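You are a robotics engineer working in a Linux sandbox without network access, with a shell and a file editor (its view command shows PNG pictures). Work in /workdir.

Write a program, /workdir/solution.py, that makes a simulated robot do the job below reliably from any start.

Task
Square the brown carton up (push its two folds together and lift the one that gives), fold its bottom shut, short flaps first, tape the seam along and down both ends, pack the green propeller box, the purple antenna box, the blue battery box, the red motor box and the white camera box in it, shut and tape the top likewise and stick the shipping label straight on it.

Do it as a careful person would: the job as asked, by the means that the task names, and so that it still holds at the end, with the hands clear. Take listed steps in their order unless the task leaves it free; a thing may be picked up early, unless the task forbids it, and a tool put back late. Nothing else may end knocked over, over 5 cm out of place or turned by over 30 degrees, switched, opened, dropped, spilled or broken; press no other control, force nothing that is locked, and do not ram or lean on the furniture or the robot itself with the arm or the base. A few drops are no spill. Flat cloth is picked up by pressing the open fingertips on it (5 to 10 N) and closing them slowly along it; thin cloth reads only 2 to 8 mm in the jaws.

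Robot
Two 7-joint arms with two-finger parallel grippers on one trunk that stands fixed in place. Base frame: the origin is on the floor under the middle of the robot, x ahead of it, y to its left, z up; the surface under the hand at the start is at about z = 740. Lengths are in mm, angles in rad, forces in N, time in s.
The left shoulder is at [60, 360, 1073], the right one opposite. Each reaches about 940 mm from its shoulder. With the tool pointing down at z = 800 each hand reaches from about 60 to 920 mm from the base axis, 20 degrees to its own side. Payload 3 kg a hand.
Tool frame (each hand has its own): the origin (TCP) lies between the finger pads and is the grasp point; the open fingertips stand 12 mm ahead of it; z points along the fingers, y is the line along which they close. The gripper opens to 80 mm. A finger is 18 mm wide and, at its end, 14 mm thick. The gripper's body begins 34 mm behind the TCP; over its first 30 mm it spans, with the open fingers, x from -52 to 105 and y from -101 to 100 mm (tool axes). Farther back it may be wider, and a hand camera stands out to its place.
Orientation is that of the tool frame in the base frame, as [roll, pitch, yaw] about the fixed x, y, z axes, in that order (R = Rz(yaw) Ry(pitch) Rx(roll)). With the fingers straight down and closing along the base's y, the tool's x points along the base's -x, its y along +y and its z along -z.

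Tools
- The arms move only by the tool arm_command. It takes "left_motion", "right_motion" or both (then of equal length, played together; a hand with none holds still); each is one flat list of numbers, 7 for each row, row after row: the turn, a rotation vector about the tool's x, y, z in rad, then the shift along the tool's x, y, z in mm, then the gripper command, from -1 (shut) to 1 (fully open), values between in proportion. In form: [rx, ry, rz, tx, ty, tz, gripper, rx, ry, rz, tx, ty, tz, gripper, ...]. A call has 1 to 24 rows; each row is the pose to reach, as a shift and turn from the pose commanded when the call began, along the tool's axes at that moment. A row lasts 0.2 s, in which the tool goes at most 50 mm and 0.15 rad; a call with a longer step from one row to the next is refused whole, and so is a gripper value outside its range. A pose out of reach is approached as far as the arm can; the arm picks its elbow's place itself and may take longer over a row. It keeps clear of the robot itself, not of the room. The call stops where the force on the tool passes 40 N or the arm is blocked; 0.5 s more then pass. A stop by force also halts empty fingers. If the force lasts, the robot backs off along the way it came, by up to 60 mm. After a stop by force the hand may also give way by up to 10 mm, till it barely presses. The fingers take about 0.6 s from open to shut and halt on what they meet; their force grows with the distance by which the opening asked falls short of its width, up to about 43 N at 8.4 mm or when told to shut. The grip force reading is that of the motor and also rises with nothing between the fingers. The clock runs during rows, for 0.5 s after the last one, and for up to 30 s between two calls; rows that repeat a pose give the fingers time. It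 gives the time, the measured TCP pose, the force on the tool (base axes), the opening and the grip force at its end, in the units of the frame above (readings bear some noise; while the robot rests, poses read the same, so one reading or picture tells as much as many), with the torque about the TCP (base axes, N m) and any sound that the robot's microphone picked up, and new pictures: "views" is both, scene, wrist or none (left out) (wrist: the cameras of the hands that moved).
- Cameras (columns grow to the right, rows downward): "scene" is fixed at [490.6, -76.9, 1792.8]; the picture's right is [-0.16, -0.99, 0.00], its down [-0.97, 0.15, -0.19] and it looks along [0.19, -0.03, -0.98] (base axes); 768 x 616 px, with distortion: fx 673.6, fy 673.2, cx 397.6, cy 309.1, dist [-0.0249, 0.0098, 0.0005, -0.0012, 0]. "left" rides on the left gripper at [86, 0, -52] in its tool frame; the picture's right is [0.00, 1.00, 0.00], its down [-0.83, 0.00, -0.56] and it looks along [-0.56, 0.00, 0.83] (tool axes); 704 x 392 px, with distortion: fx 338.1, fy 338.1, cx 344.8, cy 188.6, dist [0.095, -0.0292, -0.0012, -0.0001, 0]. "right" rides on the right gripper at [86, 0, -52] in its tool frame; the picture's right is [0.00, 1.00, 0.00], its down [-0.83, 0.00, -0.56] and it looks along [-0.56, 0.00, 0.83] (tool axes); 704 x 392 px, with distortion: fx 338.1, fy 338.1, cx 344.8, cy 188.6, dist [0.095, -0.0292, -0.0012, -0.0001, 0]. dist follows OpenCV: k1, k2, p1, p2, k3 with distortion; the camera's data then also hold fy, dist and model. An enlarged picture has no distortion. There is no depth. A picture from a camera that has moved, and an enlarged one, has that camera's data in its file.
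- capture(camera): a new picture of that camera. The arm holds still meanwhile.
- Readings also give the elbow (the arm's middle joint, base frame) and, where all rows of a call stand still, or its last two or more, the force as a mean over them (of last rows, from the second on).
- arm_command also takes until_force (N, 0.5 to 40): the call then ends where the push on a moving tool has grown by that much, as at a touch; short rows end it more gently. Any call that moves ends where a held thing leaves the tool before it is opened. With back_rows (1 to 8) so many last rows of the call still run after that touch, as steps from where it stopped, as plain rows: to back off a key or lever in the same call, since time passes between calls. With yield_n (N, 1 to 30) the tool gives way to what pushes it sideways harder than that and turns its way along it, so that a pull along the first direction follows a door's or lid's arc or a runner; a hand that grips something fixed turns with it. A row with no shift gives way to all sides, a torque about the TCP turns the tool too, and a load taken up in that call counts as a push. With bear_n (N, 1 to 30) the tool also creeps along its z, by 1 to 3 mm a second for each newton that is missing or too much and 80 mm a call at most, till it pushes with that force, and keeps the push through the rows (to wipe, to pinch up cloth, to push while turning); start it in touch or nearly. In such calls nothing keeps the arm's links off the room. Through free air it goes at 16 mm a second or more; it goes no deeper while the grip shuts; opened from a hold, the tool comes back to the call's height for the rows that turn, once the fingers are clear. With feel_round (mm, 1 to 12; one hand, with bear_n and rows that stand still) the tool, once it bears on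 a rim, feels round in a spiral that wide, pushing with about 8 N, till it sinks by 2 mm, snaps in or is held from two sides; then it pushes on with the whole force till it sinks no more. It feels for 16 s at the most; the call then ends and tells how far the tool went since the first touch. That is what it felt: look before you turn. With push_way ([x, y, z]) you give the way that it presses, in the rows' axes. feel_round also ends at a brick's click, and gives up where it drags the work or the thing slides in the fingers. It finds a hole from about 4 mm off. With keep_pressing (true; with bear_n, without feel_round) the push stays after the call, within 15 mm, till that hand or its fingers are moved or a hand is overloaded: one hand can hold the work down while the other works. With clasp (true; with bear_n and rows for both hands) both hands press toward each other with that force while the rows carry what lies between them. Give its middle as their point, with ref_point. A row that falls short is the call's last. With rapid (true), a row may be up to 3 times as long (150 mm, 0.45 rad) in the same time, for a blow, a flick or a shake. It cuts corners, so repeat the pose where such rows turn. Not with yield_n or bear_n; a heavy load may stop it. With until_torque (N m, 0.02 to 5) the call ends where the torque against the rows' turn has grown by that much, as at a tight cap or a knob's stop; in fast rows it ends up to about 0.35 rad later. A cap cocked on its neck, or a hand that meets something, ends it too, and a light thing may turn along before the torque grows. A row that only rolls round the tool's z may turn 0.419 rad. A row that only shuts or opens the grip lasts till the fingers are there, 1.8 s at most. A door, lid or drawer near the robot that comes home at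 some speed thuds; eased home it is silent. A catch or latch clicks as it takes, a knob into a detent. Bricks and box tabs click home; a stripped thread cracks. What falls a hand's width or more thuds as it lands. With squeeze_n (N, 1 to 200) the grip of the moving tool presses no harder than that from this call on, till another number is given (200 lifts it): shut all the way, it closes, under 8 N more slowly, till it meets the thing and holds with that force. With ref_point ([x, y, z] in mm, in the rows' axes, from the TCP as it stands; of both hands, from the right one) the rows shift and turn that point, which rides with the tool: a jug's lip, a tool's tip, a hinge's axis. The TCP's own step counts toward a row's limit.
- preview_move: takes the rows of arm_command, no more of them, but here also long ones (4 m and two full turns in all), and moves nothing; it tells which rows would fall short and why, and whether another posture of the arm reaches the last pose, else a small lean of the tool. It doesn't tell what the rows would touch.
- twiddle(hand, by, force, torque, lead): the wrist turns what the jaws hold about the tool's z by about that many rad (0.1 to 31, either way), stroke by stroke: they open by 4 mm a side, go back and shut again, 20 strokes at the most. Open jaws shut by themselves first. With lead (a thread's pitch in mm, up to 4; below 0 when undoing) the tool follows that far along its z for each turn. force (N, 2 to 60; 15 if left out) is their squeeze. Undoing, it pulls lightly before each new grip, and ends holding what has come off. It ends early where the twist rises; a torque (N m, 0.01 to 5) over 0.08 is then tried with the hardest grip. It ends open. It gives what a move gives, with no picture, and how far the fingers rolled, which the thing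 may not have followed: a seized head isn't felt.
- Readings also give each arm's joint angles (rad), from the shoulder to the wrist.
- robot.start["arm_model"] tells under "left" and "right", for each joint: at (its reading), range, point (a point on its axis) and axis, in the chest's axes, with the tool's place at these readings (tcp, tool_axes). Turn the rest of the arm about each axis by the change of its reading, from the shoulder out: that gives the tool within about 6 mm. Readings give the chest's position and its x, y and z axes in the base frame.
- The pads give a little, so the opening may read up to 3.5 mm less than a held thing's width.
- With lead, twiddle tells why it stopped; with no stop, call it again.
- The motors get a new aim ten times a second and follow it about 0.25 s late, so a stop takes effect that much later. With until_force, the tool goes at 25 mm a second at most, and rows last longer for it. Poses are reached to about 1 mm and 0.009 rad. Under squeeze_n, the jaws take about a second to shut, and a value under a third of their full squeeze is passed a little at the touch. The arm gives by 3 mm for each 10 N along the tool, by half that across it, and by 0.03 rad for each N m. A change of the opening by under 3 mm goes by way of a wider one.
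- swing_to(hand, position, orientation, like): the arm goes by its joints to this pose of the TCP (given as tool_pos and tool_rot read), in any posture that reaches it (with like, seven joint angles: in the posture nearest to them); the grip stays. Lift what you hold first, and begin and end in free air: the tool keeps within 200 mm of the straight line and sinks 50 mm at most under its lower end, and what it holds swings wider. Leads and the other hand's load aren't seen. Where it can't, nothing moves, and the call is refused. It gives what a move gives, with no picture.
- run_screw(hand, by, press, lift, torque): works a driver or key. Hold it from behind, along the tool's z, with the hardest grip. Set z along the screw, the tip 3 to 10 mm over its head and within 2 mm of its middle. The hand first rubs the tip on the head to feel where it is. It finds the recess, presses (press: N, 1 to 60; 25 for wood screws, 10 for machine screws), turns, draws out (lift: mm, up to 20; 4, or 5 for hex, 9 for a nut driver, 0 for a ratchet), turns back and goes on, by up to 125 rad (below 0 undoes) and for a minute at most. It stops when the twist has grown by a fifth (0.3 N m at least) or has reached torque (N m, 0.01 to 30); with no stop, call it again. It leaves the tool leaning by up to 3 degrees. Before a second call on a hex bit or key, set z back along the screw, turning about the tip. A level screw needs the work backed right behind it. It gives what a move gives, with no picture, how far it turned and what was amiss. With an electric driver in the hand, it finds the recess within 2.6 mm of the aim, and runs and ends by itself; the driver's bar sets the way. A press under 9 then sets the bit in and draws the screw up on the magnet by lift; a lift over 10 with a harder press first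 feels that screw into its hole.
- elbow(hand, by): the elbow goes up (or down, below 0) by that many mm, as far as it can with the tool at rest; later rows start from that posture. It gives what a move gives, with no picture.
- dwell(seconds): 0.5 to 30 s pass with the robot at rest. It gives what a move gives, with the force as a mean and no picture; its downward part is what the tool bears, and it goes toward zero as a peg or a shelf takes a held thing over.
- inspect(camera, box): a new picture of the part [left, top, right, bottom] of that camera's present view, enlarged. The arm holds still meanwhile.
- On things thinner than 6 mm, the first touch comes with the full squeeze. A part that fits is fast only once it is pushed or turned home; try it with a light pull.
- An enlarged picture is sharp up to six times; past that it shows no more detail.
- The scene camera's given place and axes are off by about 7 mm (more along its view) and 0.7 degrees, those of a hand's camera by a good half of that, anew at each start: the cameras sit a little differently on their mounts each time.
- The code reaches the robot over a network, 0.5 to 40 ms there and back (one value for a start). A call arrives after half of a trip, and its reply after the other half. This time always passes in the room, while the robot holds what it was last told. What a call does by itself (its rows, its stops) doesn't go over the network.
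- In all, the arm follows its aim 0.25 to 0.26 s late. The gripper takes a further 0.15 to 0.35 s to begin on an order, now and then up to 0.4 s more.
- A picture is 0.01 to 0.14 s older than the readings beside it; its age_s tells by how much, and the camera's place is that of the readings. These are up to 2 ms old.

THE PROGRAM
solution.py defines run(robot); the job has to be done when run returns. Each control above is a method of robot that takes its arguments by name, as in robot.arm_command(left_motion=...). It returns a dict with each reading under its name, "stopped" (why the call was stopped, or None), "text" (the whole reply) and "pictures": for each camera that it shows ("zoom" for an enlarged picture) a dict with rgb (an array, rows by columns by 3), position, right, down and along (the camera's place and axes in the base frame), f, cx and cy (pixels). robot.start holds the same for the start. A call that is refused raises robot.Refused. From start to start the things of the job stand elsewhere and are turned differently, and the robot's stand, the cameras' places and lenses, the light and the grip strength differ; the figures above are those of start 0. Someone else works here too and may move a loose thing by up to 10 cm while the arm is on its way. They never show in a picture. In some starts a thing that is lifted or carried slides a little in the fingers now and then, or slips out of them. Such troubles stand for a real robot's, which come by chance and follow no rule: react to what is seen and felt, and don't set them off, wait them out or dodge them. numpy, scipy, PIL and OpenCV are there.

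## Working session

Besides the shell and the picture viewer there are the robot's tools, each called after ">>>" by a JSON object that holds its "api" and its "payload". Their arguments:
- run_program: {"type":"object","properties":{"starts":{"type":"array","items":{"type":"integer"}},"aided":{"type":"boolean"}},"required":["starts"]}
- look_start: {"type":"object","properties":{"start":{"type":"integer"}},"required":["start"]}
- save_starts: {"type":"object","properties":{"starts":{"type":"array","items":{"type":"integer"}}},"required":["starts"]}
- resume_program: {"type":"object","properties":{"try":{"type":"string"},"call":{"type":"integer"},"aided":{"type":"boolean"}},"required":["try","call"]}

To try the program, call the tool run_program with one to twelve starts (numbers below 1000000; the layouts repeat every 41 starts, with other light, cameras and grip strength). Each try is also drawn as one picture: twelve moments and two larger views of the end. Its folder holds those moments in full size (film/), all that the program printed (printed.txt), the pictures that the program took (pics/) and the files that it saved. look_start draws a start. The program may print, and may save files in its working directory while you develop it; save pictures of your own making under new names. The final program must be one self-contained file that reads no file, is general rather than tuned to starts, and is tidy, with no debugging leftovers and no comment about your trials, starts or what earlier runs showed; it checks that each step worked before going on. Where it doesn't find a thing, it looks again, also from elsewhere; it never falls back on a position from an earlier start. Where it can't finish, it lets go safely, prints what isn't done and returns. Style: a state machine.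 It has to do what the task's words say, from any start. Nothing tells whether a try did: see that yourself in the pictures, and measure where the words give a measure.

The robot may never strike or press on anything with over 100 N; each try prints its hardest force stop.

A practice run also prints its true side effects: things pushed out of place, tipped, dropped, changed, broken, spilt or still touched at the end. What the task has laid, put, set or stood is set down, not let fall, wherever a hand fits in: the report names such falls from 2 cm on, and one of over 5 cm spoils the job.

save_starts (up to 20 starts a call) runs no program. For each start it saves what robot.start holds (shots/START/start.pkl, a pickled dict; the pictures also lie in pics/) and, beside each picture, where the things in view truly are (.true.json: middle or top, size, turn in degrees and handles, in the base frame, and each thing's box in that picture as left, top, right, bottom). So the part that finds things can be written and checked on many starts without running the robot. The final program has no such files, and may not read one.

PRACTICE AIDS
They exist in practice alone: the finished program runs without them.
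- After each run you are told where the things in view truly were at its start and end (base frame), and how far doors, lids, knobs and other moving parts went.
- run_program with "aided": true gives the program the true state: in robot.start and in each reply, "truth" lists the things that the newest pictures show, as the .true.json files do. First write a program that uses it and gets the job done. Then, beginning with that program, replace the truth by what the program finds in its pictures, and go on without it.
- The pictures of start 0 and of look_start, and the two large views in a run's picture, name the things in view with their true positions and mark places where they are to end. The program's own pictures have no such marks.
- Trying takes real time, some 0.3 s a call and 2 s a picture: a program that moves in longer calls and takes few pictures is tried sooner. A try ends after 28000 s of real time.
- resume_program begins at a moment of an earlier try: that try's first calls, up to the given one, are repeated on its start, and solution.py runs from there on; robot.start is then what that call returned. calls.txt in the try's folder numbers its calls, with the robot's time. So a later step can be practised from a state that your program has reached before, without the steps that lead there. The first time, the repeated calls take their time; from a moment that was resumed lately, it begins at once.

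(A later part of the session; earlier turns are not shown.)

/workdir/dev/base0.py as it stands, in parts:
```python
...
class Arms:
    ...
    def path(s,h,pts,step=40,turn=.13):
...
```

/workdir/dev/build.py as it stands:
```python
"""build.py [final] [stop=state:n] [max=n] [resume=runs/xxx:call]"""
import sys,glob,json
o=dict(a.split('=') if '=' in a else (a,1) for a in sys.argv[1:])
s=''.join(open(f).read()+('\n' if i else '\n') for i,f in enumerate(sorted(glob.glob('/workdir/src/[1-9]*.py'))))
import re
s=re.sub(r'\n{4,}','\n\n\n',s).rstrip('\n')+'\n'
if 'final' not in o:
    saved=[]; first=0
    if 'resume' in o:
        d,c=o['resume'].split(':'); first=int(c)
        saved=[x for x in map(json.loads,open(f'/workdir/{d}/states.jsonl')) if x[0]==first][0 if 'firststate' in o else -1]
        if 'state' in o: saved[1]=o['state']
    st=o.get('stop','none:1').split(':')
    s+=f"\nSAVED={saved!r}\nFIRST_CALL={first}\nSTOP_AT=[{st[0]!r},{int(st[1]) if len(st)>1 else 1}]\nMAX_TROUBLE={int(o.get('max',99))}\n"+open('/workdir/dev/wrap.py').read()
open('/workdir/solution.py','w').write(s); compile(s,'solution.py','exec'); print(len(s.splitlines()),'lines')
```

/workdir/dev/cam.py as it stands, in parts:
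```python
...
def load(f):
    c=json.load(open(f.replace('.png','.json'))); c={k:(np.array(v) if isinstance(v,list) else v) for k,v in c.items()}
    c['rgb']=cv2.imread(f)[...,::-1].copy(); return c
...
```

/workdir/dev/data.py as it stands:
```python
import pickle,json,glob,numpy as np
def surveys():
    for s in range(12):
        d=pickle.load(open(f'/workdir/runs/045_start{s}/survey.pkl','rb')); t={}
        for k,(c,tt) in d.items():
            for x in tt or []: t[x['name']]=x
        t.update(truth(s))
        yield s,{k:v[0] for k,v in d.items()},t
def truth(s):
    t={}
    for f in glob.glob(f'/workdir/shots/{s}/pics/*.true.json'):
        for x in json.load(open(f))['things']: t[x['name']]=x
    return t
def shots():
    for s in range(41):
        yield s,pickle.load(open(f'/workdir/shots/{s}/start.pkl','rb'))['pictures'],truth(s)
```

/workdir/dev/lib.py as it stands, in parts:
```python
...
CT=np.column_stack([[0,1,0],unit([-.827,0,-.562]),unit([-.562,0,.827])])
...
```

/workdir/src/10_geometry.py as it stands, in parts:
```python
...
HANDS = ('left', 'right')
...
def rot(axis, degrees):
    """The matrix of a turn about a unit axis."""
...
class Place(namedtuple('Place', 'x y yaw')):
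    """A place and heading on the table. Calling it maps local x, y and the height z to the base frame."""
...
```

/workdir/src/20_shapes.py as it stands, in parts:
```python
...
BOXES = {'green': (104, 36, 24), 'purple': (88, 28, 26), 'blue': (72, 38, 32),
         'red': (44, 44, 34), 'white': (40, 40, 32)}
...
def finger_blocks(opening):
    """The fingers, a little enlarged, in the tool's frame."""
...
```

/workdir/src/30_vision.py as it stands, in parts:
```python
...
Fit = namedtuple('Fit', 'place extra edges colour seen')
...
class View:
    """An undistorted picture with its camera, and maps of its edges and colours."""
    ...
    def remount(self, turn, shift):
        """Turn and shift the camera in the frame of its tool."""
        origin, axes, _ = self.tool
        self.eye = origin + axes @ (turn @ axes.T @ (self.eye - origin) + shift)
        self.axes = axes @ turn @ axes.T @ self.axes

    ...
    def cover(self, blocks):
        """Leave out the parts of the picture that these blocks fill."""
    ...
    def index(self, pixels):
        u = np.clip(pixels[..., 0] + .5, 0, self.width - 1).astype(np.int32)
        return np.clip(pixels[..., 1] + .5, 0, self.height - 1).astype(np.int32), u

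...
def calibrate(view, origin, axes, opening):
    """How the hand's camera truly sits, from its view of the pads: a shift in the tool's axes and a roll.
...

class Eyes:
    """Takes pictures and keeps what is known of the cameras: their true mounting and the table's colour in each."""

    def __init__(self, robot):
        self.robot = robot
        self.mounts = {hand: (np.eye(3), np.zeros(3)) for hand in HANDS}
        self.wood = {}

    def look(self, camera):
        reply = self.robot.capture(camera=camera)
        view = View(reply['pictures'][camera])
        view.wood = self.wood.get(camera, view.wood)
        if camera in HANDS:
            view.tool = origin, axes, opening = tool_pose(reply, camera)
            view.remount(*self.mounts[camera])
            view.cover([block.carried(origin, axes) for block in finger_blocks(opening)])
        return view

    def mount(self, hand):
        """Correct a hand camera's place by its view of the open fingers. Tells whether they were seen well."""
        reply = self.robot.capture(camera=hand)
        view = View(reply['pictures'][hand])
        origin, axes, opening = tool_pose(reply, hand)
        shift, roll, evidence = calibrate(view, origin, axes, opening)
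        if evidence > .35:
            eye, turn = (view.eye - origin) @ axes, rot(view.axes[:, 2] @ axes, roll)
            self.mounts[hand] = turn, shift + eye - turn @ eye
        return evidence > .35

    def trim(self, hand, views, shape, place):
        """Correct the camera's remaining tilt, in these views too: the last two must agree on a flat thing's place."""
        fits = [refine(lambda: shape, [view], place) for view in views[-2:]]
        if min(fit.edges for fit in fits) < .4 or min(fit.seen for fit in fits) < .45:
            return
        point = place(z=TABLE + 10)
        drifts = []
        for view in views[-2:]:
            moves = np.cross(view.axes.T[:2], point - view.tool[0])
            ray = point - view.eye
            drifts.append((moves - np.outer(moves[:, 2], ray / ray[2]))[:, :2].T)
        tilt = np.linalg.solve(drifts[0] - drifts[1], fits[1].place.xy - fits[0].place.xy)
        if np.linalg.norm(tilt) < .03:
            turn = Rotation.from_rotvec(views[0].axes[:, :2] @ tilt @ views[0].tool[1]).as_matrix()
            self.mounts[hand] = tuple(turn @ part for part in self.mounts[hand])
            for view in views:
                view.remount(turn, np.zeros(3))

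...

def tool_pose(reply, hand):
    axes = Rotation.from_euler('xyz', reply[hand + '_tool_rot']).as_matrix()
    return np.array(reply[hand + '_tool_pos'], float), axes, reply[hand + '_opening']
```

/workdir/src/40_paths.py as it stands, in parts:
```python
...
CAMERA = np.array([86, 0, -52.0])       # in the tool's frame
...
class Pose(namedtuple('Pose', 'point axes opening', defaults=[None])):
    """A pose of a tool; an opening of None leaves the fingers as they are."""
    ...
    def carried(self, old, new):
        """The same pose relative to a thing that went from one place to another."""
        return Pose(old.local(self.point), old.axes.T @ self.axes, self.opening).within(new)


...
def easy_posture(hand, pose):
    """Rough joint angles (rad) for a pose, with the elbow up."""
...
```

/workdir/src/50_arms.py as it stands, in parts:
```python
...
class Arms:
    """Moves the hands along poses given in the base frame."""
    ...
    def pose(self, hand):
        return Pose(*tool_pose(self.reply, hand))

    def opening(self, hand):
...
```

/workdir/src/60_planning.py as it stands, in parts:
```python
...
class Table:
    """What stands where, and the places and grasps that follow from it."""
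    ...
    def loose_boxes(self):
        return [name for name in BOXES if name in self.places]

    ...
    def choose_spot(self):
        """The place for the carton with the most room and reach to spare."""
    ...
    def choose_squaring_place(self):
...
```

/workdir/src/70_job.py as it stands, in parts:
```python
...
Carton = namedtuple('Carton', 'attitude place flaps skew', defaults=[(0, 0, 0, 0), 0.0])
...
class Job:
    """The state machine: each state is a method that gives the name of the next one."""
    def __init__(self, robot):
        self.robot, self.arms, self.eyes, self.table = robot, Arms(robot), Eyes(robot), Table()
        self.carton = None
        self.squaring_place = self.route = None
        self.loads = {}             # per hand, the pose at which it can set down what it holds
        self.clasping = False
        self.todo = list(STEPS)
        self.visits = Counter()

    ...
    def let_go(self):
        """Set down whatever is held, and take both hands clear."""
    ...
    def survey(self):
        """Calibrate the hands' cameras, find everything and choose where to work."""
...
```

>>> {"api": "run_program", "payload": {"starts": [21,0,3,10], "aided": true}}

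```text
start 21: the program ran to its end; ended at 0 s after 1 calls; force stops 0; side effects: none; picture: runs/046_start21/film.png
truly, at the start (base frame, mm): brown carton middle [638.0, -160.0, 742.0], turned -90.0 degrees; green propeller box middle [617.0, 77.0, 752.0], turned 122.0 degrees; brown carton inside top [593.0, -160.0, 818.0], turned -90.0 degrees; purple antenna box middle [625.0, 169.0, 753.0], turned 80.0 degrees; blue battery box middle [382.0, 27.0, 756.0], turned -137.0 degrees; red motor box middle [518.0, 18.0, 757.0], turned -85.0 degrees; white camera box middle [620.0, -10.0, 756.0], turned -17.0 degrees; shipping label middle [775.0, 52.0, 815.0], turned -67.0 degrees; brown carton back wall middle [639.0, -310.0, 751.0], turned to 178.0 degrees (shut 90.0, open 0.0); brown carton back bottom flap middle [550.0, -310.0, 751.0], turned to 0.0 degrees (shut 90.0, open 0.0); brown carton back top flap middle [728.0, -309.0, 751.0], turned to 0.0 degrees (shut 90.0, open 0.0); folded orange t-shirt middle [635.0, 353.0, 792.0], turned -90.0 degrees; brown carton front bottom flap middle [549.0, -160.0, 742.0], turned to 0.0 degrees (shut 90.0, open 0.0); brown carton left wall middle [638.0, -130.0, 748.0], turned to 2.0 degrees (shut 90.0, open 0.0); red tape gun middle [625.0, -505.0, 769.0], turned 19.0 degrees; brown carton left bottom flap middle [553.0, -130.0, 748.0], turned to 0.0 degrees (shut 90.0, open 0.0)
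truly, at the end (base frame, mm): brown carton middle [638.0, -160.0, 742.0], turned -90.0 degrees; green propeller box middle [617.0, 77.0, 752.0], turned 122.0 degrees; brown carton inside top [593.0, -160.0, 818.0], turned -90.0 degrees; purple antenna box middle [625.0, 169.0, 753.0], turned 80.0 degrees; blue battery box middle [382.0, 27.0, 756.0], turned -137.0 degrees; red motor box middle [518.0, 18.0, 757.0], turned -85.0 degrees; white camera box middle [620.0, -10.0, 756.0], turned -17.0 degrees; shipping label middle [775.0, 52.0, 815.0], turned -67.0 degrees; brown carton back wall middle [639.0, -310.0, 751.0], turned to 178.0 degrees (shut 90.0, open 0.0); brown carton back bottom flap middle [550.0, -310.0, 751.0], turned to 0.0 degrees (shut 90.0, open 0.0); brown carton back top flap middle [728.0, -309.0, 751.0], turned to 0.0 degrees (shut 90.0, open 0.0); folded orange t-shirt middle [635.0, 353.0, 792.0], turned -90.0 degrees; brown carton front bottom flap middle [549.0, -160.0, 742.0], turned to 0.0 degrees (shut 90.0, open 0.0); red tape gun middle [625.0, -505.0, 769.0], turned 19.0 degrees; brown carton left wall middle [638.0, -130.0, 748.0], turned to 2.0 degrees (shut 90.0, open 0.0); brown carton left bottom flap middle [553.0, -130.0, 748.0], turned to 0.0 degrees (shut 90.0, open 0.0)
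truly, parts that move: brown carton back wall turns from 90 (shut) to 0 (open) degrees: 178 at the start, 178 to 178 on the way, 178 at the end; brown carton back bottom flap turns from 90 (shut) to 0 (open) degrees: 0 at the start, 0 to 0 on the way, 0 at the end; brown carton back top flap turns from 90 (shut) to 0 (open) degrees: 0 at the start, 0 to 0 on the way, 0 at the end; brown carton front bottom flap turns from 90 (shut) to 0 (open) degrees: 0 at the start, 0 to 0 on the way, 0 at the end; brown carton left wall turns from 90 (shut) to 0 (open) degrees: 2 at the start, 2 to 2 on the way, 2 at the end; brown carton left bottom flap turns from 90 (shut) to 0 (open) degrees: 0 at the start, 0 to 0 on the way, 0 at the end
                    ~~~~~~~~~~^^^^^^
  File "solution.py", line 2078, in wrapped
    t0 = _time.process_time(); r = old(self, *a, **k); after(self, a, r, _time.process_time() - t0); return r
                                   ~~~^^^^^^^^^^^^^^^
  File "solution.py", line 741, in mount
    origin, axes, opening = tool_pose(reply, hand)
                            ~~~~~~~~~^^^^^^^^^^^^^
  File "solution.py", line 775, in tool_pose
    axes = Rotation.from_euler('xyz', reply[hand + '_tool_rot']).as_matrix()
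                                      ~~~~~^^^^^^^^^^^^^^^^^^^^
KeyError: 'left_tool_rot'

end t 0 calls 1

start 0: the program ran to its end; ended at 0 s after 1 calls; force stops 0; side effects: none; picture: runs/046_start0/film.png
truly, at the start (base frame, mm): brown carton middle [650.0, -162.0, 742.0], turned -128.0 degrees; green propeller box middle [511.0, 104.0, 752.0], turned -103.0 degrees; brown carton inside top [615.0, -135.0, 818.0], turned -128.0 degrees; purple antenna box middle [674.0, 130.0, 753.0], turned -96.0 degrees; blue battery box middle [669.0, 35.0, 756.0], turned 96.0 degrees; red motor box middle [537.0, 28.0, 757.0], turned -108.0 degrees; white camera box middle [785.0, 22.0, 756.0], turned -177.0 degrees; shipping label middle [879.0, 70.0, 815.0], turned -98.0 degrees; brown carton back wall middle [559.0, -281.0, 751.0], turned to 178.0 degrees (shut 90.0, open 0.0); brown carton back bottom flap middle [488.0, -226.0, 751.0], turned to 0.0 degrees (shut 90.0, open 0.0); brown carton back top flap middle [629.0, -335.0, 751.0], turned to 0.0 degrees (shut 90.0, open 0.0); brown carton front bottom flap middle [580.0, -108.0, 742.0], turned to 0.0 degrees (shut 90.0, open 0.0); brown carton left wall middle [669.0, -138.0, 748.0], turned to 2.0 degrees (shut 90.0, open 0.0); brown carton left bottom flap middle [601.0, -86.0, 748.0], turned to 0.0 degrees (shut 90.0, open 0.0); brown carton front top flap middle [721.0, -216.0, 742.0], turned to 0.0 degrees (shut 90.0, open 0.0); brown carton left top flap middle [736.0, -190.0, 748.0], turned to 0.0 degrees (shut 90.0, open 0.0)
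truly, at the end (base frame, mm): brown carton middle [650.0, -162.0, 742.0], turned -128.0 degrees; green propeller box middle [511.0, 104.0, 752.0], turned -103.0 degrees; brown carton inside top [615.0, -135.0, 818.0], turned -128.0 degrees; purple antenna box middle [674.0, 130.0, 753.0], turned -96.0 degrees; blue battery box middle [669.0, 35.0, 756.0], turned 96.0 degrees; red motor box middle [537.0, 28.0, 757.0], turned -108.0 degrees; white camera box middle [785.0, 22.0, 756.0], turned -177.0 degrees; shipping label middle [879.0, 70.0, 815.0], turned -98.0 degrees; brown carton back wall middle [559.0, -281.0, 751.0], turned to 178.0 degrees (shut 90.0, open 0.0); brown carton back bottom flap middle [488.0, -226.0, 751.0], turned to 0.0 degrees (shut 90.0, open 0.0); brown carton back top flap middle [629.0, -335.0, 751.0], turned to 0.0 degrees (shut 90.0, open 0.0); brown carton front bottom flap middle [580.0, -108.0, 742.0], turned to 0.0 degrees (shut 90.0, open 0.0); brown carton left wall middle [669.0, -138.0, 748.0], turned to 2.0 degrees (shut 90.0, open 0.0); brown carton left bottom flap middle [601.0, -86.0, 748.0], turned to 0.0 degrees (shut 90.0, open 0.0); brown carton front top flap middle [721.0, -216.0, 742.0], turned to 0.0 degrees (shut 90.0, open 0.0); brown carton left top flap middle [736.0, -190.0, 748.0], turned to 0.0 degrees (shut 90.0, open 0.0)
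truly, parts that move: brown carton back wall turns from 90 (shut) to 0 (open) degrees: 178 at the start, 178 to 178 on the way, 178 at the end; brown carton back bottom flap turns from 90 (shut) to 0 (open) degrees: 0 at the start, 0 to 0 on the way, 0 at the end; brown carton back top flap turns from 90 (shut) to 0 (open) degrees: 0 at the start, 0 to 0 on the way, 0 at the end; brown carton front bottom flap turns from 90 (shut) to 0 (open) degrees: 0 at the start, 0 to 0 on the way, 0 at the end; brown carton left wall turns from 90 (shut) to 0 (open) degrees: 2 at the start, 2 to 2 on the way, 2 at the end; brown carton left bottom flap turns from 90 (shut) to 0 (open) degrees: 0 at the start, 0 to 0 on the way, 0 at the end; brown carton front top flap turns from 90 (shut) to 0 (open) degrees: 0 at the start, 0 to 0 on the way, 0 at the end; brown carton left top flap turns from 90 (shut) to 0 (open) degrees: 0 at the start, 0 to 0 on the way, 0 at the end
                    ~~~~~~~~~~^^^^^^
  File "solution.py", line 2078, in wrapped
    t0 = _time.process_time(); r = old(self, *a, **k); after(self, a, r, _time.process_time() - t0); return r
                                   ~~~^^^^^^^^^^^^^^^
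  File "solution.py", line 741, in mount
    origin, axes, opening = tool_pose(reply, hand)
                            ~~~~~~~~~^^^^^^^^^^^^^
  File "solution.py", line 775, in tool_pose
    axes = Rotation.from_euler('xyz', reply[hand + '_tool_rot']).as_matrix()
                                      ~~~~~^^^^^^^^^^^^^^^^^^^^
KeyError: 'left_tool_rot'

end t 0 calls 1

start 3: the program ran to its end; ended at 0 s after 1 calls; force stops 0; side effects: none; picture: runs/046_start3/film.png
truly, at the start (base frame, mm): brown carton middle [554.0, -208.0, 742.0], turned -163.0 degrees; green propeller box middle [689.0, -13.0, 752.0], turned -123.0 degrees; brown carton inside top [541.0, -166.0, 818.0], turned -163.0 degrees; purple antenna box middle [620.0, 94.0, 753.0], turned -82.0 degrees; blue battery box middle [452.0, -12.0, 756.0], turned 142.0 degrees; red motor box middle [441.0, 89.0, 757.0], turned 71.0 degrees; white camera box middle [520.0, 91.0, 756.0], turned 57.0 degrees; shipping label middle [804.0, 6.0, 815.0], turned -77.0 degrees; folded orange t-shirt middle [635.0, 303.0, 792.0], turned -90.0 degrees; folded orange t-shirt middle [635.0, 298.0, 771.0], turned -89.0 degrees; folded orange t-shirt middle [635.0, 303.0, 750.0], turned -91.0 degrees; brown carton back wall middle [411.0, -252.0, 751.0], turned to 178.0 degrees (shut 90.0, open 0.0); brown carton back bottom flap middle [385.0, -167.0, 751.0], turned to 0.0 degrees (shut 90.0, open 0.0); brown carton back top flap middle [437.0, -337.0, 751.0], turned to 0.0 degrees (shut 90.0, open 0.0); brown carton left wall middle [583.0, -200.0, 748.0], turned to 2.0 degrees (shut 90.0, open 0.0); brown carton front bottom flap middle [528.0, -123.0, 742.0], turned to 0.0 degrees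 (shut 90.0, open 0.0)
truly, at the end (base frame, mm): brown carton middle [554.0, -208.0, 742.0], turned -163.0 degrees; green propeller box middle [689.0, -13.0, 752.0], turned -123.0 degrees; brown carton inside top [541.0, -166.0, 818.0], turned -163.0 degrees; purple antenna box middle [620.0, 94.0, 753.0], turned -82.0 degrees; blue battery box middle [452.0, -12.0, 756.0], turned 142.0 degrees; red motor box middle [441.0, 89.0, 757.0], turned 71.0 degrees; white camera box middle [520.0, 91.0, 756.0], turned 57.0 degrees; shipping label middle [804.0, 6.0, 815.0], turned -77.0 degrees; folded orange t-shirt middle [635.0, 303.0, 792.0], turned -90.0 degrees; folded orange t-shirt middle [635.0, 298.0, 771.0], turned -89.0 degrees; folded orange t-shirt middle [635.0, 303.0, 750.0], turned -91.0 degrees; brown carton back wall middle [411.0, -252.0, 751.0], turned to 178.0 degrees (shut 90.0, open 0.0); brown carton back bottom flap middle [385.0, -167.0, 751.0], turned to 0.0 degrees (shut 90.0, open 0.0); brown carton back top flap middle [437.0, -337.0, 751.0], turned to 0.0 degrees (shut 90.0, open 0.0); brown carton left wall middle [583.0, -200.0, 748.0], turned to 2.0 degrees (shut 90.0, open 0.0); brown carton front bottom flap middle [528.0, -123.0, 742.0], turned to 0.0 degrees (shut 90.0, open 0.0)
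truly, parts that move: brown carton back wall turns from 90 (shut) to 0 (open) degrees: 178 at the start, 178 to 178 on the way, 178 at the end; brown carton back bottom flap turns from 90 (shut) to 0 (open) degrees: 0 at the start, 0 to 0 on the way, 0 at the end; brown carton back top flap turns from 90 (shut) to 0 (open) degrees: 0 at the start, 0 to 0 on the way, 0 at the end; brown carton left wall turns from 90 (shut) to 0 (open) degrees: 2 at the start, 2 to 2 on the way, 2 at the end; brown carton front bottom flap turns from 90 (shut) to 0 (open) degrees: 0 at the start, 0 to 0 on the way, 0 at the end
                    ~~~~~~~~~~^^^^^^
  File "solution.py", line 2078, in wrapped
    t0 = _time.process_time(); r = old(self, *a, **k); after(self, a, r, _time.process_time() - t0); return r
                                   ~~~^^^^^^^^^^^^^^^
  File "solution.py", line 741, in mount
    origin, axes, opening = tool_pose(reply, hand)
                            ~~~~~~~~~^^^^^^^^^^^^^
  File "solution.py", line 775, in tool_pose
    axes = Rotation.from_euler('xyz', reply[hand + '_tool_rot']).as_matrix()
                                      ~~~~~^^^^^^^^^^^^^^^^^^^^
KeyError: 'left_tool_rot'

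end t 0 calls 1

start 10: the program ran to its end; ended at 0 s after 1 calls; force stops 0; side effects: none; picture: runs/046_start10/film.png
truly, at the start (base frame, mm): brown carton middle [606.0, -146.0, 742.0], turned -83.0 degrees; green propeller box middle [439.0, 158.0, 752.0], turned -68.0 degrees; brown carton inside top [562.0, -151.0, 818.0], turned -83.0 degrees; purple antenna box middle [574.0, 217.0, 753.0], turned 83.0 degrees; blue battery box middle [684.0, 34.0, 756.0], turned 32.0 degrees; red motor box middle [686.0, 132.0, 757.0], turned 99.0 degrees; white camera box middle [535.0, 108.0, 756.0], turned 104.0 degrees; shipping label middle [799.0, 154.0, 815.0], turned -75.0 degrees; folded orange t-shirt middle [685.0, 403.0, 792.0], turned -90.0 degrees; folded orange t-shirt middle [685.0, 398.0, 771.0], turned -89.0 degrees; folded orange t-shirt middle [685.0, 404.0, 750.0], turned -91.0 degrees; brown carton back bottom flap middle [536.0, -305.0, 751.0], turned to 0.0 degrees (shut 90.0, open 0.0); brown carton front bottom flap middle [518.0, -156.0, 742.0], turned to 0.0 degrees (shut 90.0, open 0.0); brown carton left bottom flap middle [519.0, -126.0, 748.0], turned to 0.0 degrees (shut 90.0, open 0.0); label feeder middle [831.0, 163.0, 777.0], turned -75.0 degrees; brown carton right bottom flap middle [543.0, -335.0, 744.0], turned to -0.0 degrees (shut 90.0, open 0.0)
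truly, at the end (base frame, mm): brown carton middle [606.0, -146.0, 742.0], turned -83.0 degrees; green propeller box middle [439.0, 158.0, 752.0], turned -68.0 degrees; brown carton inside top [562.0, -151.0, 818.0], turned -83.0 degrees; purple antenna box middle [574.0, 217.0, 753.0], turned 83.0 degrees; blue battery box middle [684.0, 34.0, 756.0], turned 32.0 degrees; red motor box middle [686.0, 132.0, 757.0], turned 99.0 degrees; white camera box middle [535.0, 108.0, 756.0], turned 104.0 degrees; shipping label middle [799.0, 154.0, 815.0], turned -75.0 degrees; folded orange t-shirt middle [685.0, 403.0, 792.0], turned -90.0 degrees; folded orange t-shirt middle [685.0, 398.0, 771.0], turned -89.0 degrees; folded orange t-shirt middle [685.0, 404.0, 750.0], turned -91.0 degrees; brown carton back bottom flap middle [536.0, -305.0, 751.0], turned to 0.0 degrees (shut 90.0, open 0.0); brown carton front bottom flap middle [518.0, -156.0, 742.0], turned to 0.0 degrees (shut 90.0, open 0.0); brown carton left bottom flap middle [519.0, -126.0, 748.0], turned to 0.0 degrees (shut 90.0, open 0.0); label feeder middle [831.0, 163.0, 777.0], turned -75.0 degrees; brown carton right bottom flap middle [543.0, -335.0, 744.0], turned to -0.0 degrees (shut 90.0, open 0.0)
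truly, parts that move: brown carton back bottom flap turns from 90 (shut) to 0 (open) degrees: 0 at the start, 0 to 0 on the way, 0 at the end; brown carton front bottom flap turns from 90 (shut) to 0 (open) degrees: 0 at the start, 0 to 0 on the way, 0 at the end; brown carton left bottom flap turns from 90 (shut) to 0 (open) degrees: 0 at the start, 0 to 0 on the way, 0 at the end; brown carton right bottom flap turns from 90 (shut) to 0 (open) degrees: -0 at the start, -0 to -0 on the way, -0 at the end
                    ~~~~~~~~~~^^^^^^
  File "solution.py", line 2078, in wrapped
    t0 = _time.process_time(); r = old(self, *a, **k); after(self, a, r, _time.process_time() - t0); return r
                                   ~~~^^^^^^^^^^^^^^^
  File "solution.py", line 741, in mount
    origin, axes, opening = tool_pose(reply, hand)
                            ~~~~~~~~~^^^^^^^^^^^^^
  File "solution.py", line 775, in tool_pose
    axes = Rotation.from_euler('xyz', reply[hand + '_tool_rot']).as_matrix()
                                      ~~~~~^^^^^^^^^^^^^^^^^^^^
KeyError: 'left_tool_rot'

end t 0 calls 1
```

```bash
cd /workdir; python - <<'E'
import re
p='src/30_vision.py'; s=open(p).read()
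a=s.index('class Eyes:'); b=s.index('    def trim(')
s=s[:a]+'''class Eyes:
    """Takes pictures and keeps what is known of the cameras: their true mounting and the table's colour in each."""

    def __init__(self, robot, arms):
        self.robot, self.arms = robot, arms
        self.mounts = {hand: (np.eye(3), np.zeros(3)) for hand in HANDS}
        self.wood = {}
        self.given = {}             # each camera's stated place and axes, in its tool's frame
        for hand in HANDS:
            view, tool = View(robot.start['pictures'][hand]), arms.pose(hand)
            self.given[hand] = (view.eye - tool.point) @ tool.axes, tool.axes.T @ view.axes

    def capture(self, hand):
        view = View(self.robot.capture(camera=hand)['pictures'][hand])
        eye, axes = self.given[hand]
        tool = view.axes @ np.linalg.inv(axes)
        view.tool = view.eye - tool @ eye, tool, self.arms.opening(hand)
        return view

    def look(self, hand):
        view = self.capture(hand)
        origin, axes, opening = view.tool
        view.wood = self.wood.get(hand, view.wood)
        view.remount(*self.mounts[hand])
        view.cover([block.carried(origin, axes) for block in finger_blocks(opening)])
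        return view

    def mount(self, hand):
        """Correct a hand camera's place by its view of the open fingers. Tells whether they were seen well."""
        view = self.capture(hand)
        origin, axes, _ = view.tool
        shift, roll, evidence = calibrate(view, *view.tool)
        if evidence > .35:
            eye, turn = (view.eye - origin) @ axes, rot(view.axes[:, 2] @ axes, roll)
            self.mounts[hand] = turn, shift + eye - turn @ eye
        return evidence > .35

'''+s[b:]
s=s[:s.index('\n\ndef tool_pose')]
open(p,'w').write(s)
p='src/50_arms.py'; s=open(p).read()
s=s.replace('''        return Pose(*tool_pose(self.reply, hand))
''','''        axes = Rotation.from_euler('xyz', self.reply[hand + '_tool_rot']).as_matrix()
        return Pose(np.array(self.reply[hand + '_tool_pos'], float), axes, self.opening(hand))
''')
open(p,'w').write(s)
p='src/70_job.py'; s=open(p).read()
s=s.replace('''        self.robot, self.arms, self.eyes, self.table = robot, Arms(robot), Eyes(robot), Table()
''','''        self.robot, self.arms, self.table = robot, Arms(robot), Table()
        self.eyes = Eyes(robot, self.arms)
''')
open(p,'w').write(s)
E
grep -n tool_pose -r src dev/lib.py; cat dev/lib.py; python - <<'E'
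import pickle
d=pickle.load(open('/workdir/shots/3/start.pkl','rb'))
print(d.keys()); print({k:v for k,v in d['pictures']['left'].items() if k!='rgb'}); print(d['left_tool_pos'],d['left_tool_rot'])
E
ls runs/046_start3 runs/044*
```

```text
import sys,glob,time,pickle,json
sys.path.insert(0,'/workdir/dev')
for _f in sorted(glob.glob('/workdir/src/[1-9]*.py')): exec(compile(open(_f).read(),_f,'exec'))
from data import *
np.set_printoptions(precision=2,suppress=True,linewidth=200)
CT=np.column_stack([[0,1,0],unit([-.827,0,-.562]),unit([-.562,0,.827])])
def draw(view,lines,im=None,col=(0,255,255),sc=2):
    if im is None: im=cv2.resize(view.rgb[...,::-1],None,fx=sc,fy=sc,interpolation=cv2.INTER_CUBIC)
    for p in view.project(np.asarray(lines).reshape(-1,3)):
        if np.abs(p).max()<5000: cv2.circle(im,tuple(((p+.5)*sc*8-4).astype(int)),8,col,-1,cv2.LINE_AA,3)
    return im
def drawfit(view,shape,place,im=None,col=(0,255,255),sc=2):
    w,s=visible_edges(view,shape,place)
    return draw(view,place()+points_on(shape.lines,w,s)@place.axes.T,im,col,sc)
import os
def calib(s):
    f=f'/workdir/dev/cal/{s}.pkl'
    if not os.path.exists(f):
        os.makedirs('/workdir/dev/cal',exist_ok=True); d=pickle.load(open(f'/workdir/shots/{s}/start.pkl','rb')); out={}
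        for h in HANDS:
            o=np.array(d[h+'_tool_pos']); R=Rotation.from_euler('xyz',d[h+'_tool_rot']).as_matrix()
            out[h]=calibrate(View(d['pictures'][h]),o,R,d[h+'_opening'])
        pickle.dump(out,open(f,'wb'))
    return pickle.load(open(f,'rb'))
def mkview(pic,s,h,op=80,cal=True):
    v=View(pic); R=v.axes@CT.T; o=v.eye-R@[86.42,-.08,-51.85]
    if cal:
        c=calib(s)[h]; v.eye=v.eye+R@c[0]; v.axes=rot(v.axes[:,2],c[1])@v.axes
    v.cover([b.carried(o,R) for b in finger_blocks(op)]); return v
def woodof(views):
    P=np.array([(x,y,TABLE) for x in range(420,800,10) for y in range(-650,300,10)],float); T=[]
    for v in views:
        i=v.index(v.project(P)); T.append(v.tones()[:,i[0],i[1]][:,v.valid[i]])
    w=np.median(np.hstack(T),axis=1)
    for v in views: v.wood=w
    return w
def sviews(s,P,cal=True):
    V={k:mkview(P[k],s,k.strip('2'),cal=cal) for k in('left','left2','right','right2')}
    for h in HANDS: woodof([V[h],V[h+'2']])
    return V
def tplace(t,name):
    for k,v in t.items():
        if k.startswith(name): return Place(*v['centre'][:2],v['yaw']+(0 if 'gun' in k else 90))
def err(f,tp,per=360):
    if f is None: return 'NONE'
    return '%5.1f %5.1f %5.1f e%.2f c%.2f s%.2f'%(*(f.place.xy-tp.xy),wrap(f.place.yaw-tp.yaw,per),f.edges,f.colour,f.seen)
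def tflat(t):
    if 'brown carton' in t: return Place(*t['brown carton']['centre'][:2],t['brown carton']['yaw']+90).moved(0,-75)
    v=t['brown carton inside']; return Place(*v['top'][:2],v['yaw']+90).moved(45,-75)
dict_keys(['stopped', 'text', 'time', 'left_tool_pos', 'left_tool_rot', 'left_contact_force', 'left_torque', 'left_opening', 'left_grasp_force', 'left_joint angles', 'left_elbow', 'right_tool_pos', 'right_tool_rot', 'right_contact_force', 'right_torque', 'right_opening', 'right_grasp_force', 'right_joint angles', 'right_elbow', 'chest position', 'chest axes', 'pictures', 'arm_model'])
{'position': array([ 535.6,  212.5, 1114.8]), 'right': array([ 2.e-04,  1.e+00, -3.e-04]), 'down': array([0.8262, 0.    , 0.5633]), 'along': array([ 5.633e-01, -4.000e-04, -8.262e-01]), 'f': 338.1, 'cx': 344.8, 'cy': 188.6, 'fy': 338.1, 'dist': array([ 0.095 , -0.0292, -0.0012, -0.0001,  0.    ]), 'model': 'radial', 'age_s': 0.046}
[621.7, 212.4, 1062.9] [-3.141, 0.0, -3.141]
runs/044_start21:
calls.txt
film
film.png
pics
printed.txt
solution.py
truth.jsonl

runs/046_start3:
calls.txt
film
film.png
log.txt
pics
printed.txt
solution.py
states.jsonl
truth.jsonl
```

```bash
cd /workdir; cat dev/p1.py | head -30; cat > dev/mock.py <<'E'
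"""dry run with ideal arms and stubbed vision, to catch python errors"""
import sys; sys.path.insert(0,'/workdir/dev')
from lib import *
import traceback
S=int(sys.argv[1]) if len(sys.argv)>1 else 21
start=pickle.load(open('/workdir/shots/3/start.pkl','rb'))
class R:
    class Refused(Exception): pass
    def __init__(s): s.start=start; s.r=dict(start); s.n=0; s.rows=0
    def arm_command(s,**k):
        r=dict(s.r); r['stopped']=None; s.n+=1
        for h in HANDS:
            if h+'_motion' in k:
                m=np.array(k[h+'_motion']).reshape(-1,7); assert len(m)<=24; s.rows+=len(m)*(h=='left' or 'left_motion' not in k)
                A=Rotation.from_euler('xyz',r[h+'_tool_rot']).as_matrix()
                mm=np.vstack([np.zeros(7),m]); assert np.linalg.norm(np.diff(mm[:,3:6],axis=0),axis=1).max()<=50
                q=Rotation.from_rotvec(mm[:,:3]); assert (q[:-1].inv()*q[1:]).magnitude().max()<=.15
                r[h+'_tool_pos']=list(np.array(r[h+'_tool_pos'])+A@m[-1,3:6]); A=A@Rotation.from_rotvec(m[-1,:3]).as_matrix()
                r[h+'_tool_rot']=list(Rotation.from_matrix(A).as_euler('xyz')); r[h+'_opening']=(m[-1,6]+1)*40
                r[h+'_joint angles']=easy_posture(h,Pose(np.array(r[h+'_tool_pos']),A))
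        r['left_contact_force']=[0,6,6]
        f=sys._getframe(1); names=[]
        while f: names.append(f.f_code.co_name); f=f.f_back
        if 'touch' in names: r['stopped']='as was asked'
        if 'grip' in names and 'pick_up' in names:
            f=sys._getframe(1)
            while f.f_code.co_name!='pick_up': f=f.f_back
            r[f.f_locals['hand']+'_opening']=f.f_locals['width']
        s.r=r; return r
    def swing_to(s,**k): print('swing'); raise SystemExit
    def capture(s,camera):
        p=dict(start['pictures'][camera]); A=Rotation.from_euler('xyz',s.r[camera+'_tool_rot']).as_matrix()
        p['position']=np.array(s.r[camera+'_tool_pos'])+A@CAMERA; p['right'],p['down'],p['along']=(A@CT).T
        return {'pictures':{camera:p}}
exec(open('/workdir/dev/mockset.py').read())
E
python - <<'E'
import pickle
L=pickle.load(open('/workdir/dev/lay.pkl','rb')); print(type(L), L[21] if 21 in L else L[0])
E
```

```text
exec(open('/workdir/dev/lib.py').read())
LAY=pickle.load(open('/workdir/dev/lay.pkl','rb'))
sel=[int(a) for a in sys.argv[1:]] or range(41)
for s in sel:
    L=LAY[s]; T=Table(); T.edge=L['edge']; t0=time.time()
    for k in (*T.shapes,*BOXES): T.places[k]=Place(*L[k])
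    sp=T.choose_spot(); sq=T.choose_squaring_place(); fl=Place(*L['flat']); r=T.choose_route(fl,sq)
    hands,gun=T.work_balls(); kf=np.vstack([balls_within(np.vstack([hands,gun]),T.spot),balls_within(T.squaring_balls(),sq),T.sweep(r)])
    moved=[]; flat=placed(flat_shape().hull,fl)
    def free(n,p): return clearance(kf,placed(box_shape(n,BOXES[n]).hull,p))
    def do(m): T.places[m.name]=m.place; moved.append(m.name[0]+('L' if m.lifted else 'D')+('' if m.hand=='left' else 'r'))
    try:
        for it in range(12):
            todo=[n for n in BOXES if free(n,T.places[n])<8 or n in T.far_boxes()]
            if not todo: break
            do(T.rearrangement(todo,lambda n,p: free(n,p)>25 and T.packing_grasp(n,p,T.spot),flat))
        moved.append('|')
        for n in BOXES:
            for it in range(6):
                if T.packing_grasp(n,T.places[n],T.spot): break
                do(T.rearrangement([n],lambda n,p: T.packing_grasp(n,p,T.spot),placed(carton_shape('upright',SPREAD).blocks,T.spot)))
            del T.places[n]
    except Trouble as e: moved.append('STUCK '+str(e))
    print(s,'d',L['dx'].__round__(),round(L['dy']),'spot %d %d %d'%T.spot,'sp %.0f'%sp,'sq %d %d %d'%sq,'cl %.0f'%clearance(balls_within(T.squaring_balls(),sq),T.fixtures()),'route',len(r),'%.0f'%clearance(T.sweep(r),T.fixtures()),*moved,'%.0fs'%(time.time()-t0),flush=True)
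<class 'dict'> {'dx': 0.0, 'dy': 0.0, 'edge': 240.0, 'board': (np.float64(820.16), np.float64(-255.61), np.float64(1.7736497103488011)), 'gun': (625.0, -505.0, 19.0), 'feeder': (775.0, 52.0, 23.0), 'shirts': (635.0, 353.0, 0), 'flat': (np.float64(638.0), np.float64(-235.0), 0.0), 'green': (617.0, 77.0, 212.0), 'purple': (625.0, 169.0, 170.0), 'blue': (382.0, 27.0, -47.0), 'red': (518.0, 18.0, 5.0), 'white': (620.0, -10.0, 73.0)}
```

```bash
cd /workdir; cat > dev/mockset.py <<'E'
import lib
L=pickle.load(open('/workdir/dev/lay.pkl','rb'))[S]
rb=R(); j=Job(rb)
if len(sys.argv)>2: j.survey()
T=j.table; T.edge=L['edge']
for k in (*T.shapes,*BOXES): T.places[k]=Place(*L[k])
j.carton=Carton('flat',Place(*L['flat'])); T.choose_spot(); j.squaring_place=T.choose_squaring_place()
real=Job.fit_carton; seen=set()
def fc(self,views,c,r):
    if c.attitude not in seen: seen.add(c.attitude); real(self,views,c,r)
    return c,.9 if c is self.carton else .5
Job.fit_carton=fc; Job.recognise=lambda s,n,v: True
packed=[]
def ai(v,n,p): return 1e4*(n in packed)
lib.area_inside=ai; lib.tape_cover=lambda *a:1; lib.find_large=lambda sh,v,p,*a: Fit(p,(),1,1,1); lib.find_near=lambda sh,v,p,*a: Fit(p,(),1,1,1)
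lib.View.colour_at=lambda *a: np.zeros(3)
st='clear'
for i in range(70):
    n,r=rb.n,rb.rows
    if st=='pack' and i and last=='pack' and rb.r['left_opening']<60: packed.append(T.loose_boxes()[0])
    last=st
    try: st=getattr(j,st)()
    except Trouble as e: print('TROUBLE',e); traceback.print_exc(); break
    print(last,rb.n-n,'calls %.0fs'%((rb.rows-r)*.2+(rb.n-n)*.5),end='; ')
    if not st: break
j.let_go(); print(j.todo, rb.n, rb.rows*.2+rb.n*.5)
E
export OMP_NUM_THREADS=1; time python dev/mock.py 21 s 2>&1 | tail -20;  python dev/mock.py 21 2>&1 | tail -20
```

```text
Traceback (most recent call last):
  File "/workdir/dev/mock.py", line 35, in <module>
    exec(open('/workdir/dev/mockset.py').read())
    ~~~~^^^^^^^^^^^^^^^^^^^^^^^^^^^^^^^^^^^^^^^^
  File "<string>", line 4, in <module>
  File "/workdir/src/70_job.py", line 249, in survey
    from_sides = self.locate_carton()
  File "/workdir/src/70_job.py", line 93, in locate_carton
    raise Trouble('the carton is not to be seen')
lib.Trouble: the carton is not to be seen
/workdir/src/50_arms.py:84: UserWarning: Gimbal lock detected. Setting third angle to zero since it is not possible to uniquely determine all angles.
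  return self.move({hand: path}, **options)
clear 14 calls 20s; clear 14 calls 19s; clear 14 calls 19s; clear 0 calls 0s; slide 11 calls 24s; slide 2 calls 2s; square 11 calls 28s; assess 2 calls 3s; stand 7 calls 15s; assess 2 calls 4s; fold_shorts 7 calls 20s; turn 9 calls 16s; turn 0 calls 0s; fold_longs 12 calls 24s; take_gun 7 calls 12s; tape 19 calls 56s; put_gun 5 calls 10s; check_tape 3 calls 8s; flip 9 calls 17s; assess 2 calls 3s; spread 9 calls 23s; pack 19 calls 31s; pack 15 calls 28s; pack 11 calls 19s; pack 15 calls 28s; pack 15 calls 24s; pack 15 calls 24s; pack 16 calls 27s; pack 3 calls 7s; fold_shorts 8 calls 18s; fold_longs 22 calls 46s; take_gun 7 calls 12s; tape 19 calls 56s; put_gun 5 calls 10s; check_tape 3 calls 8s; peel 9 calls 16s; stick 10 calls 22s; rub 16 calls 29s; [] 373 737.5
real	0m9.448s
user	0m8.659s
sys	0m0.872s
```

```bash
cd /workdir; python dev/build.py stop=fold_longs max=1
```

```text
2136 lines
```

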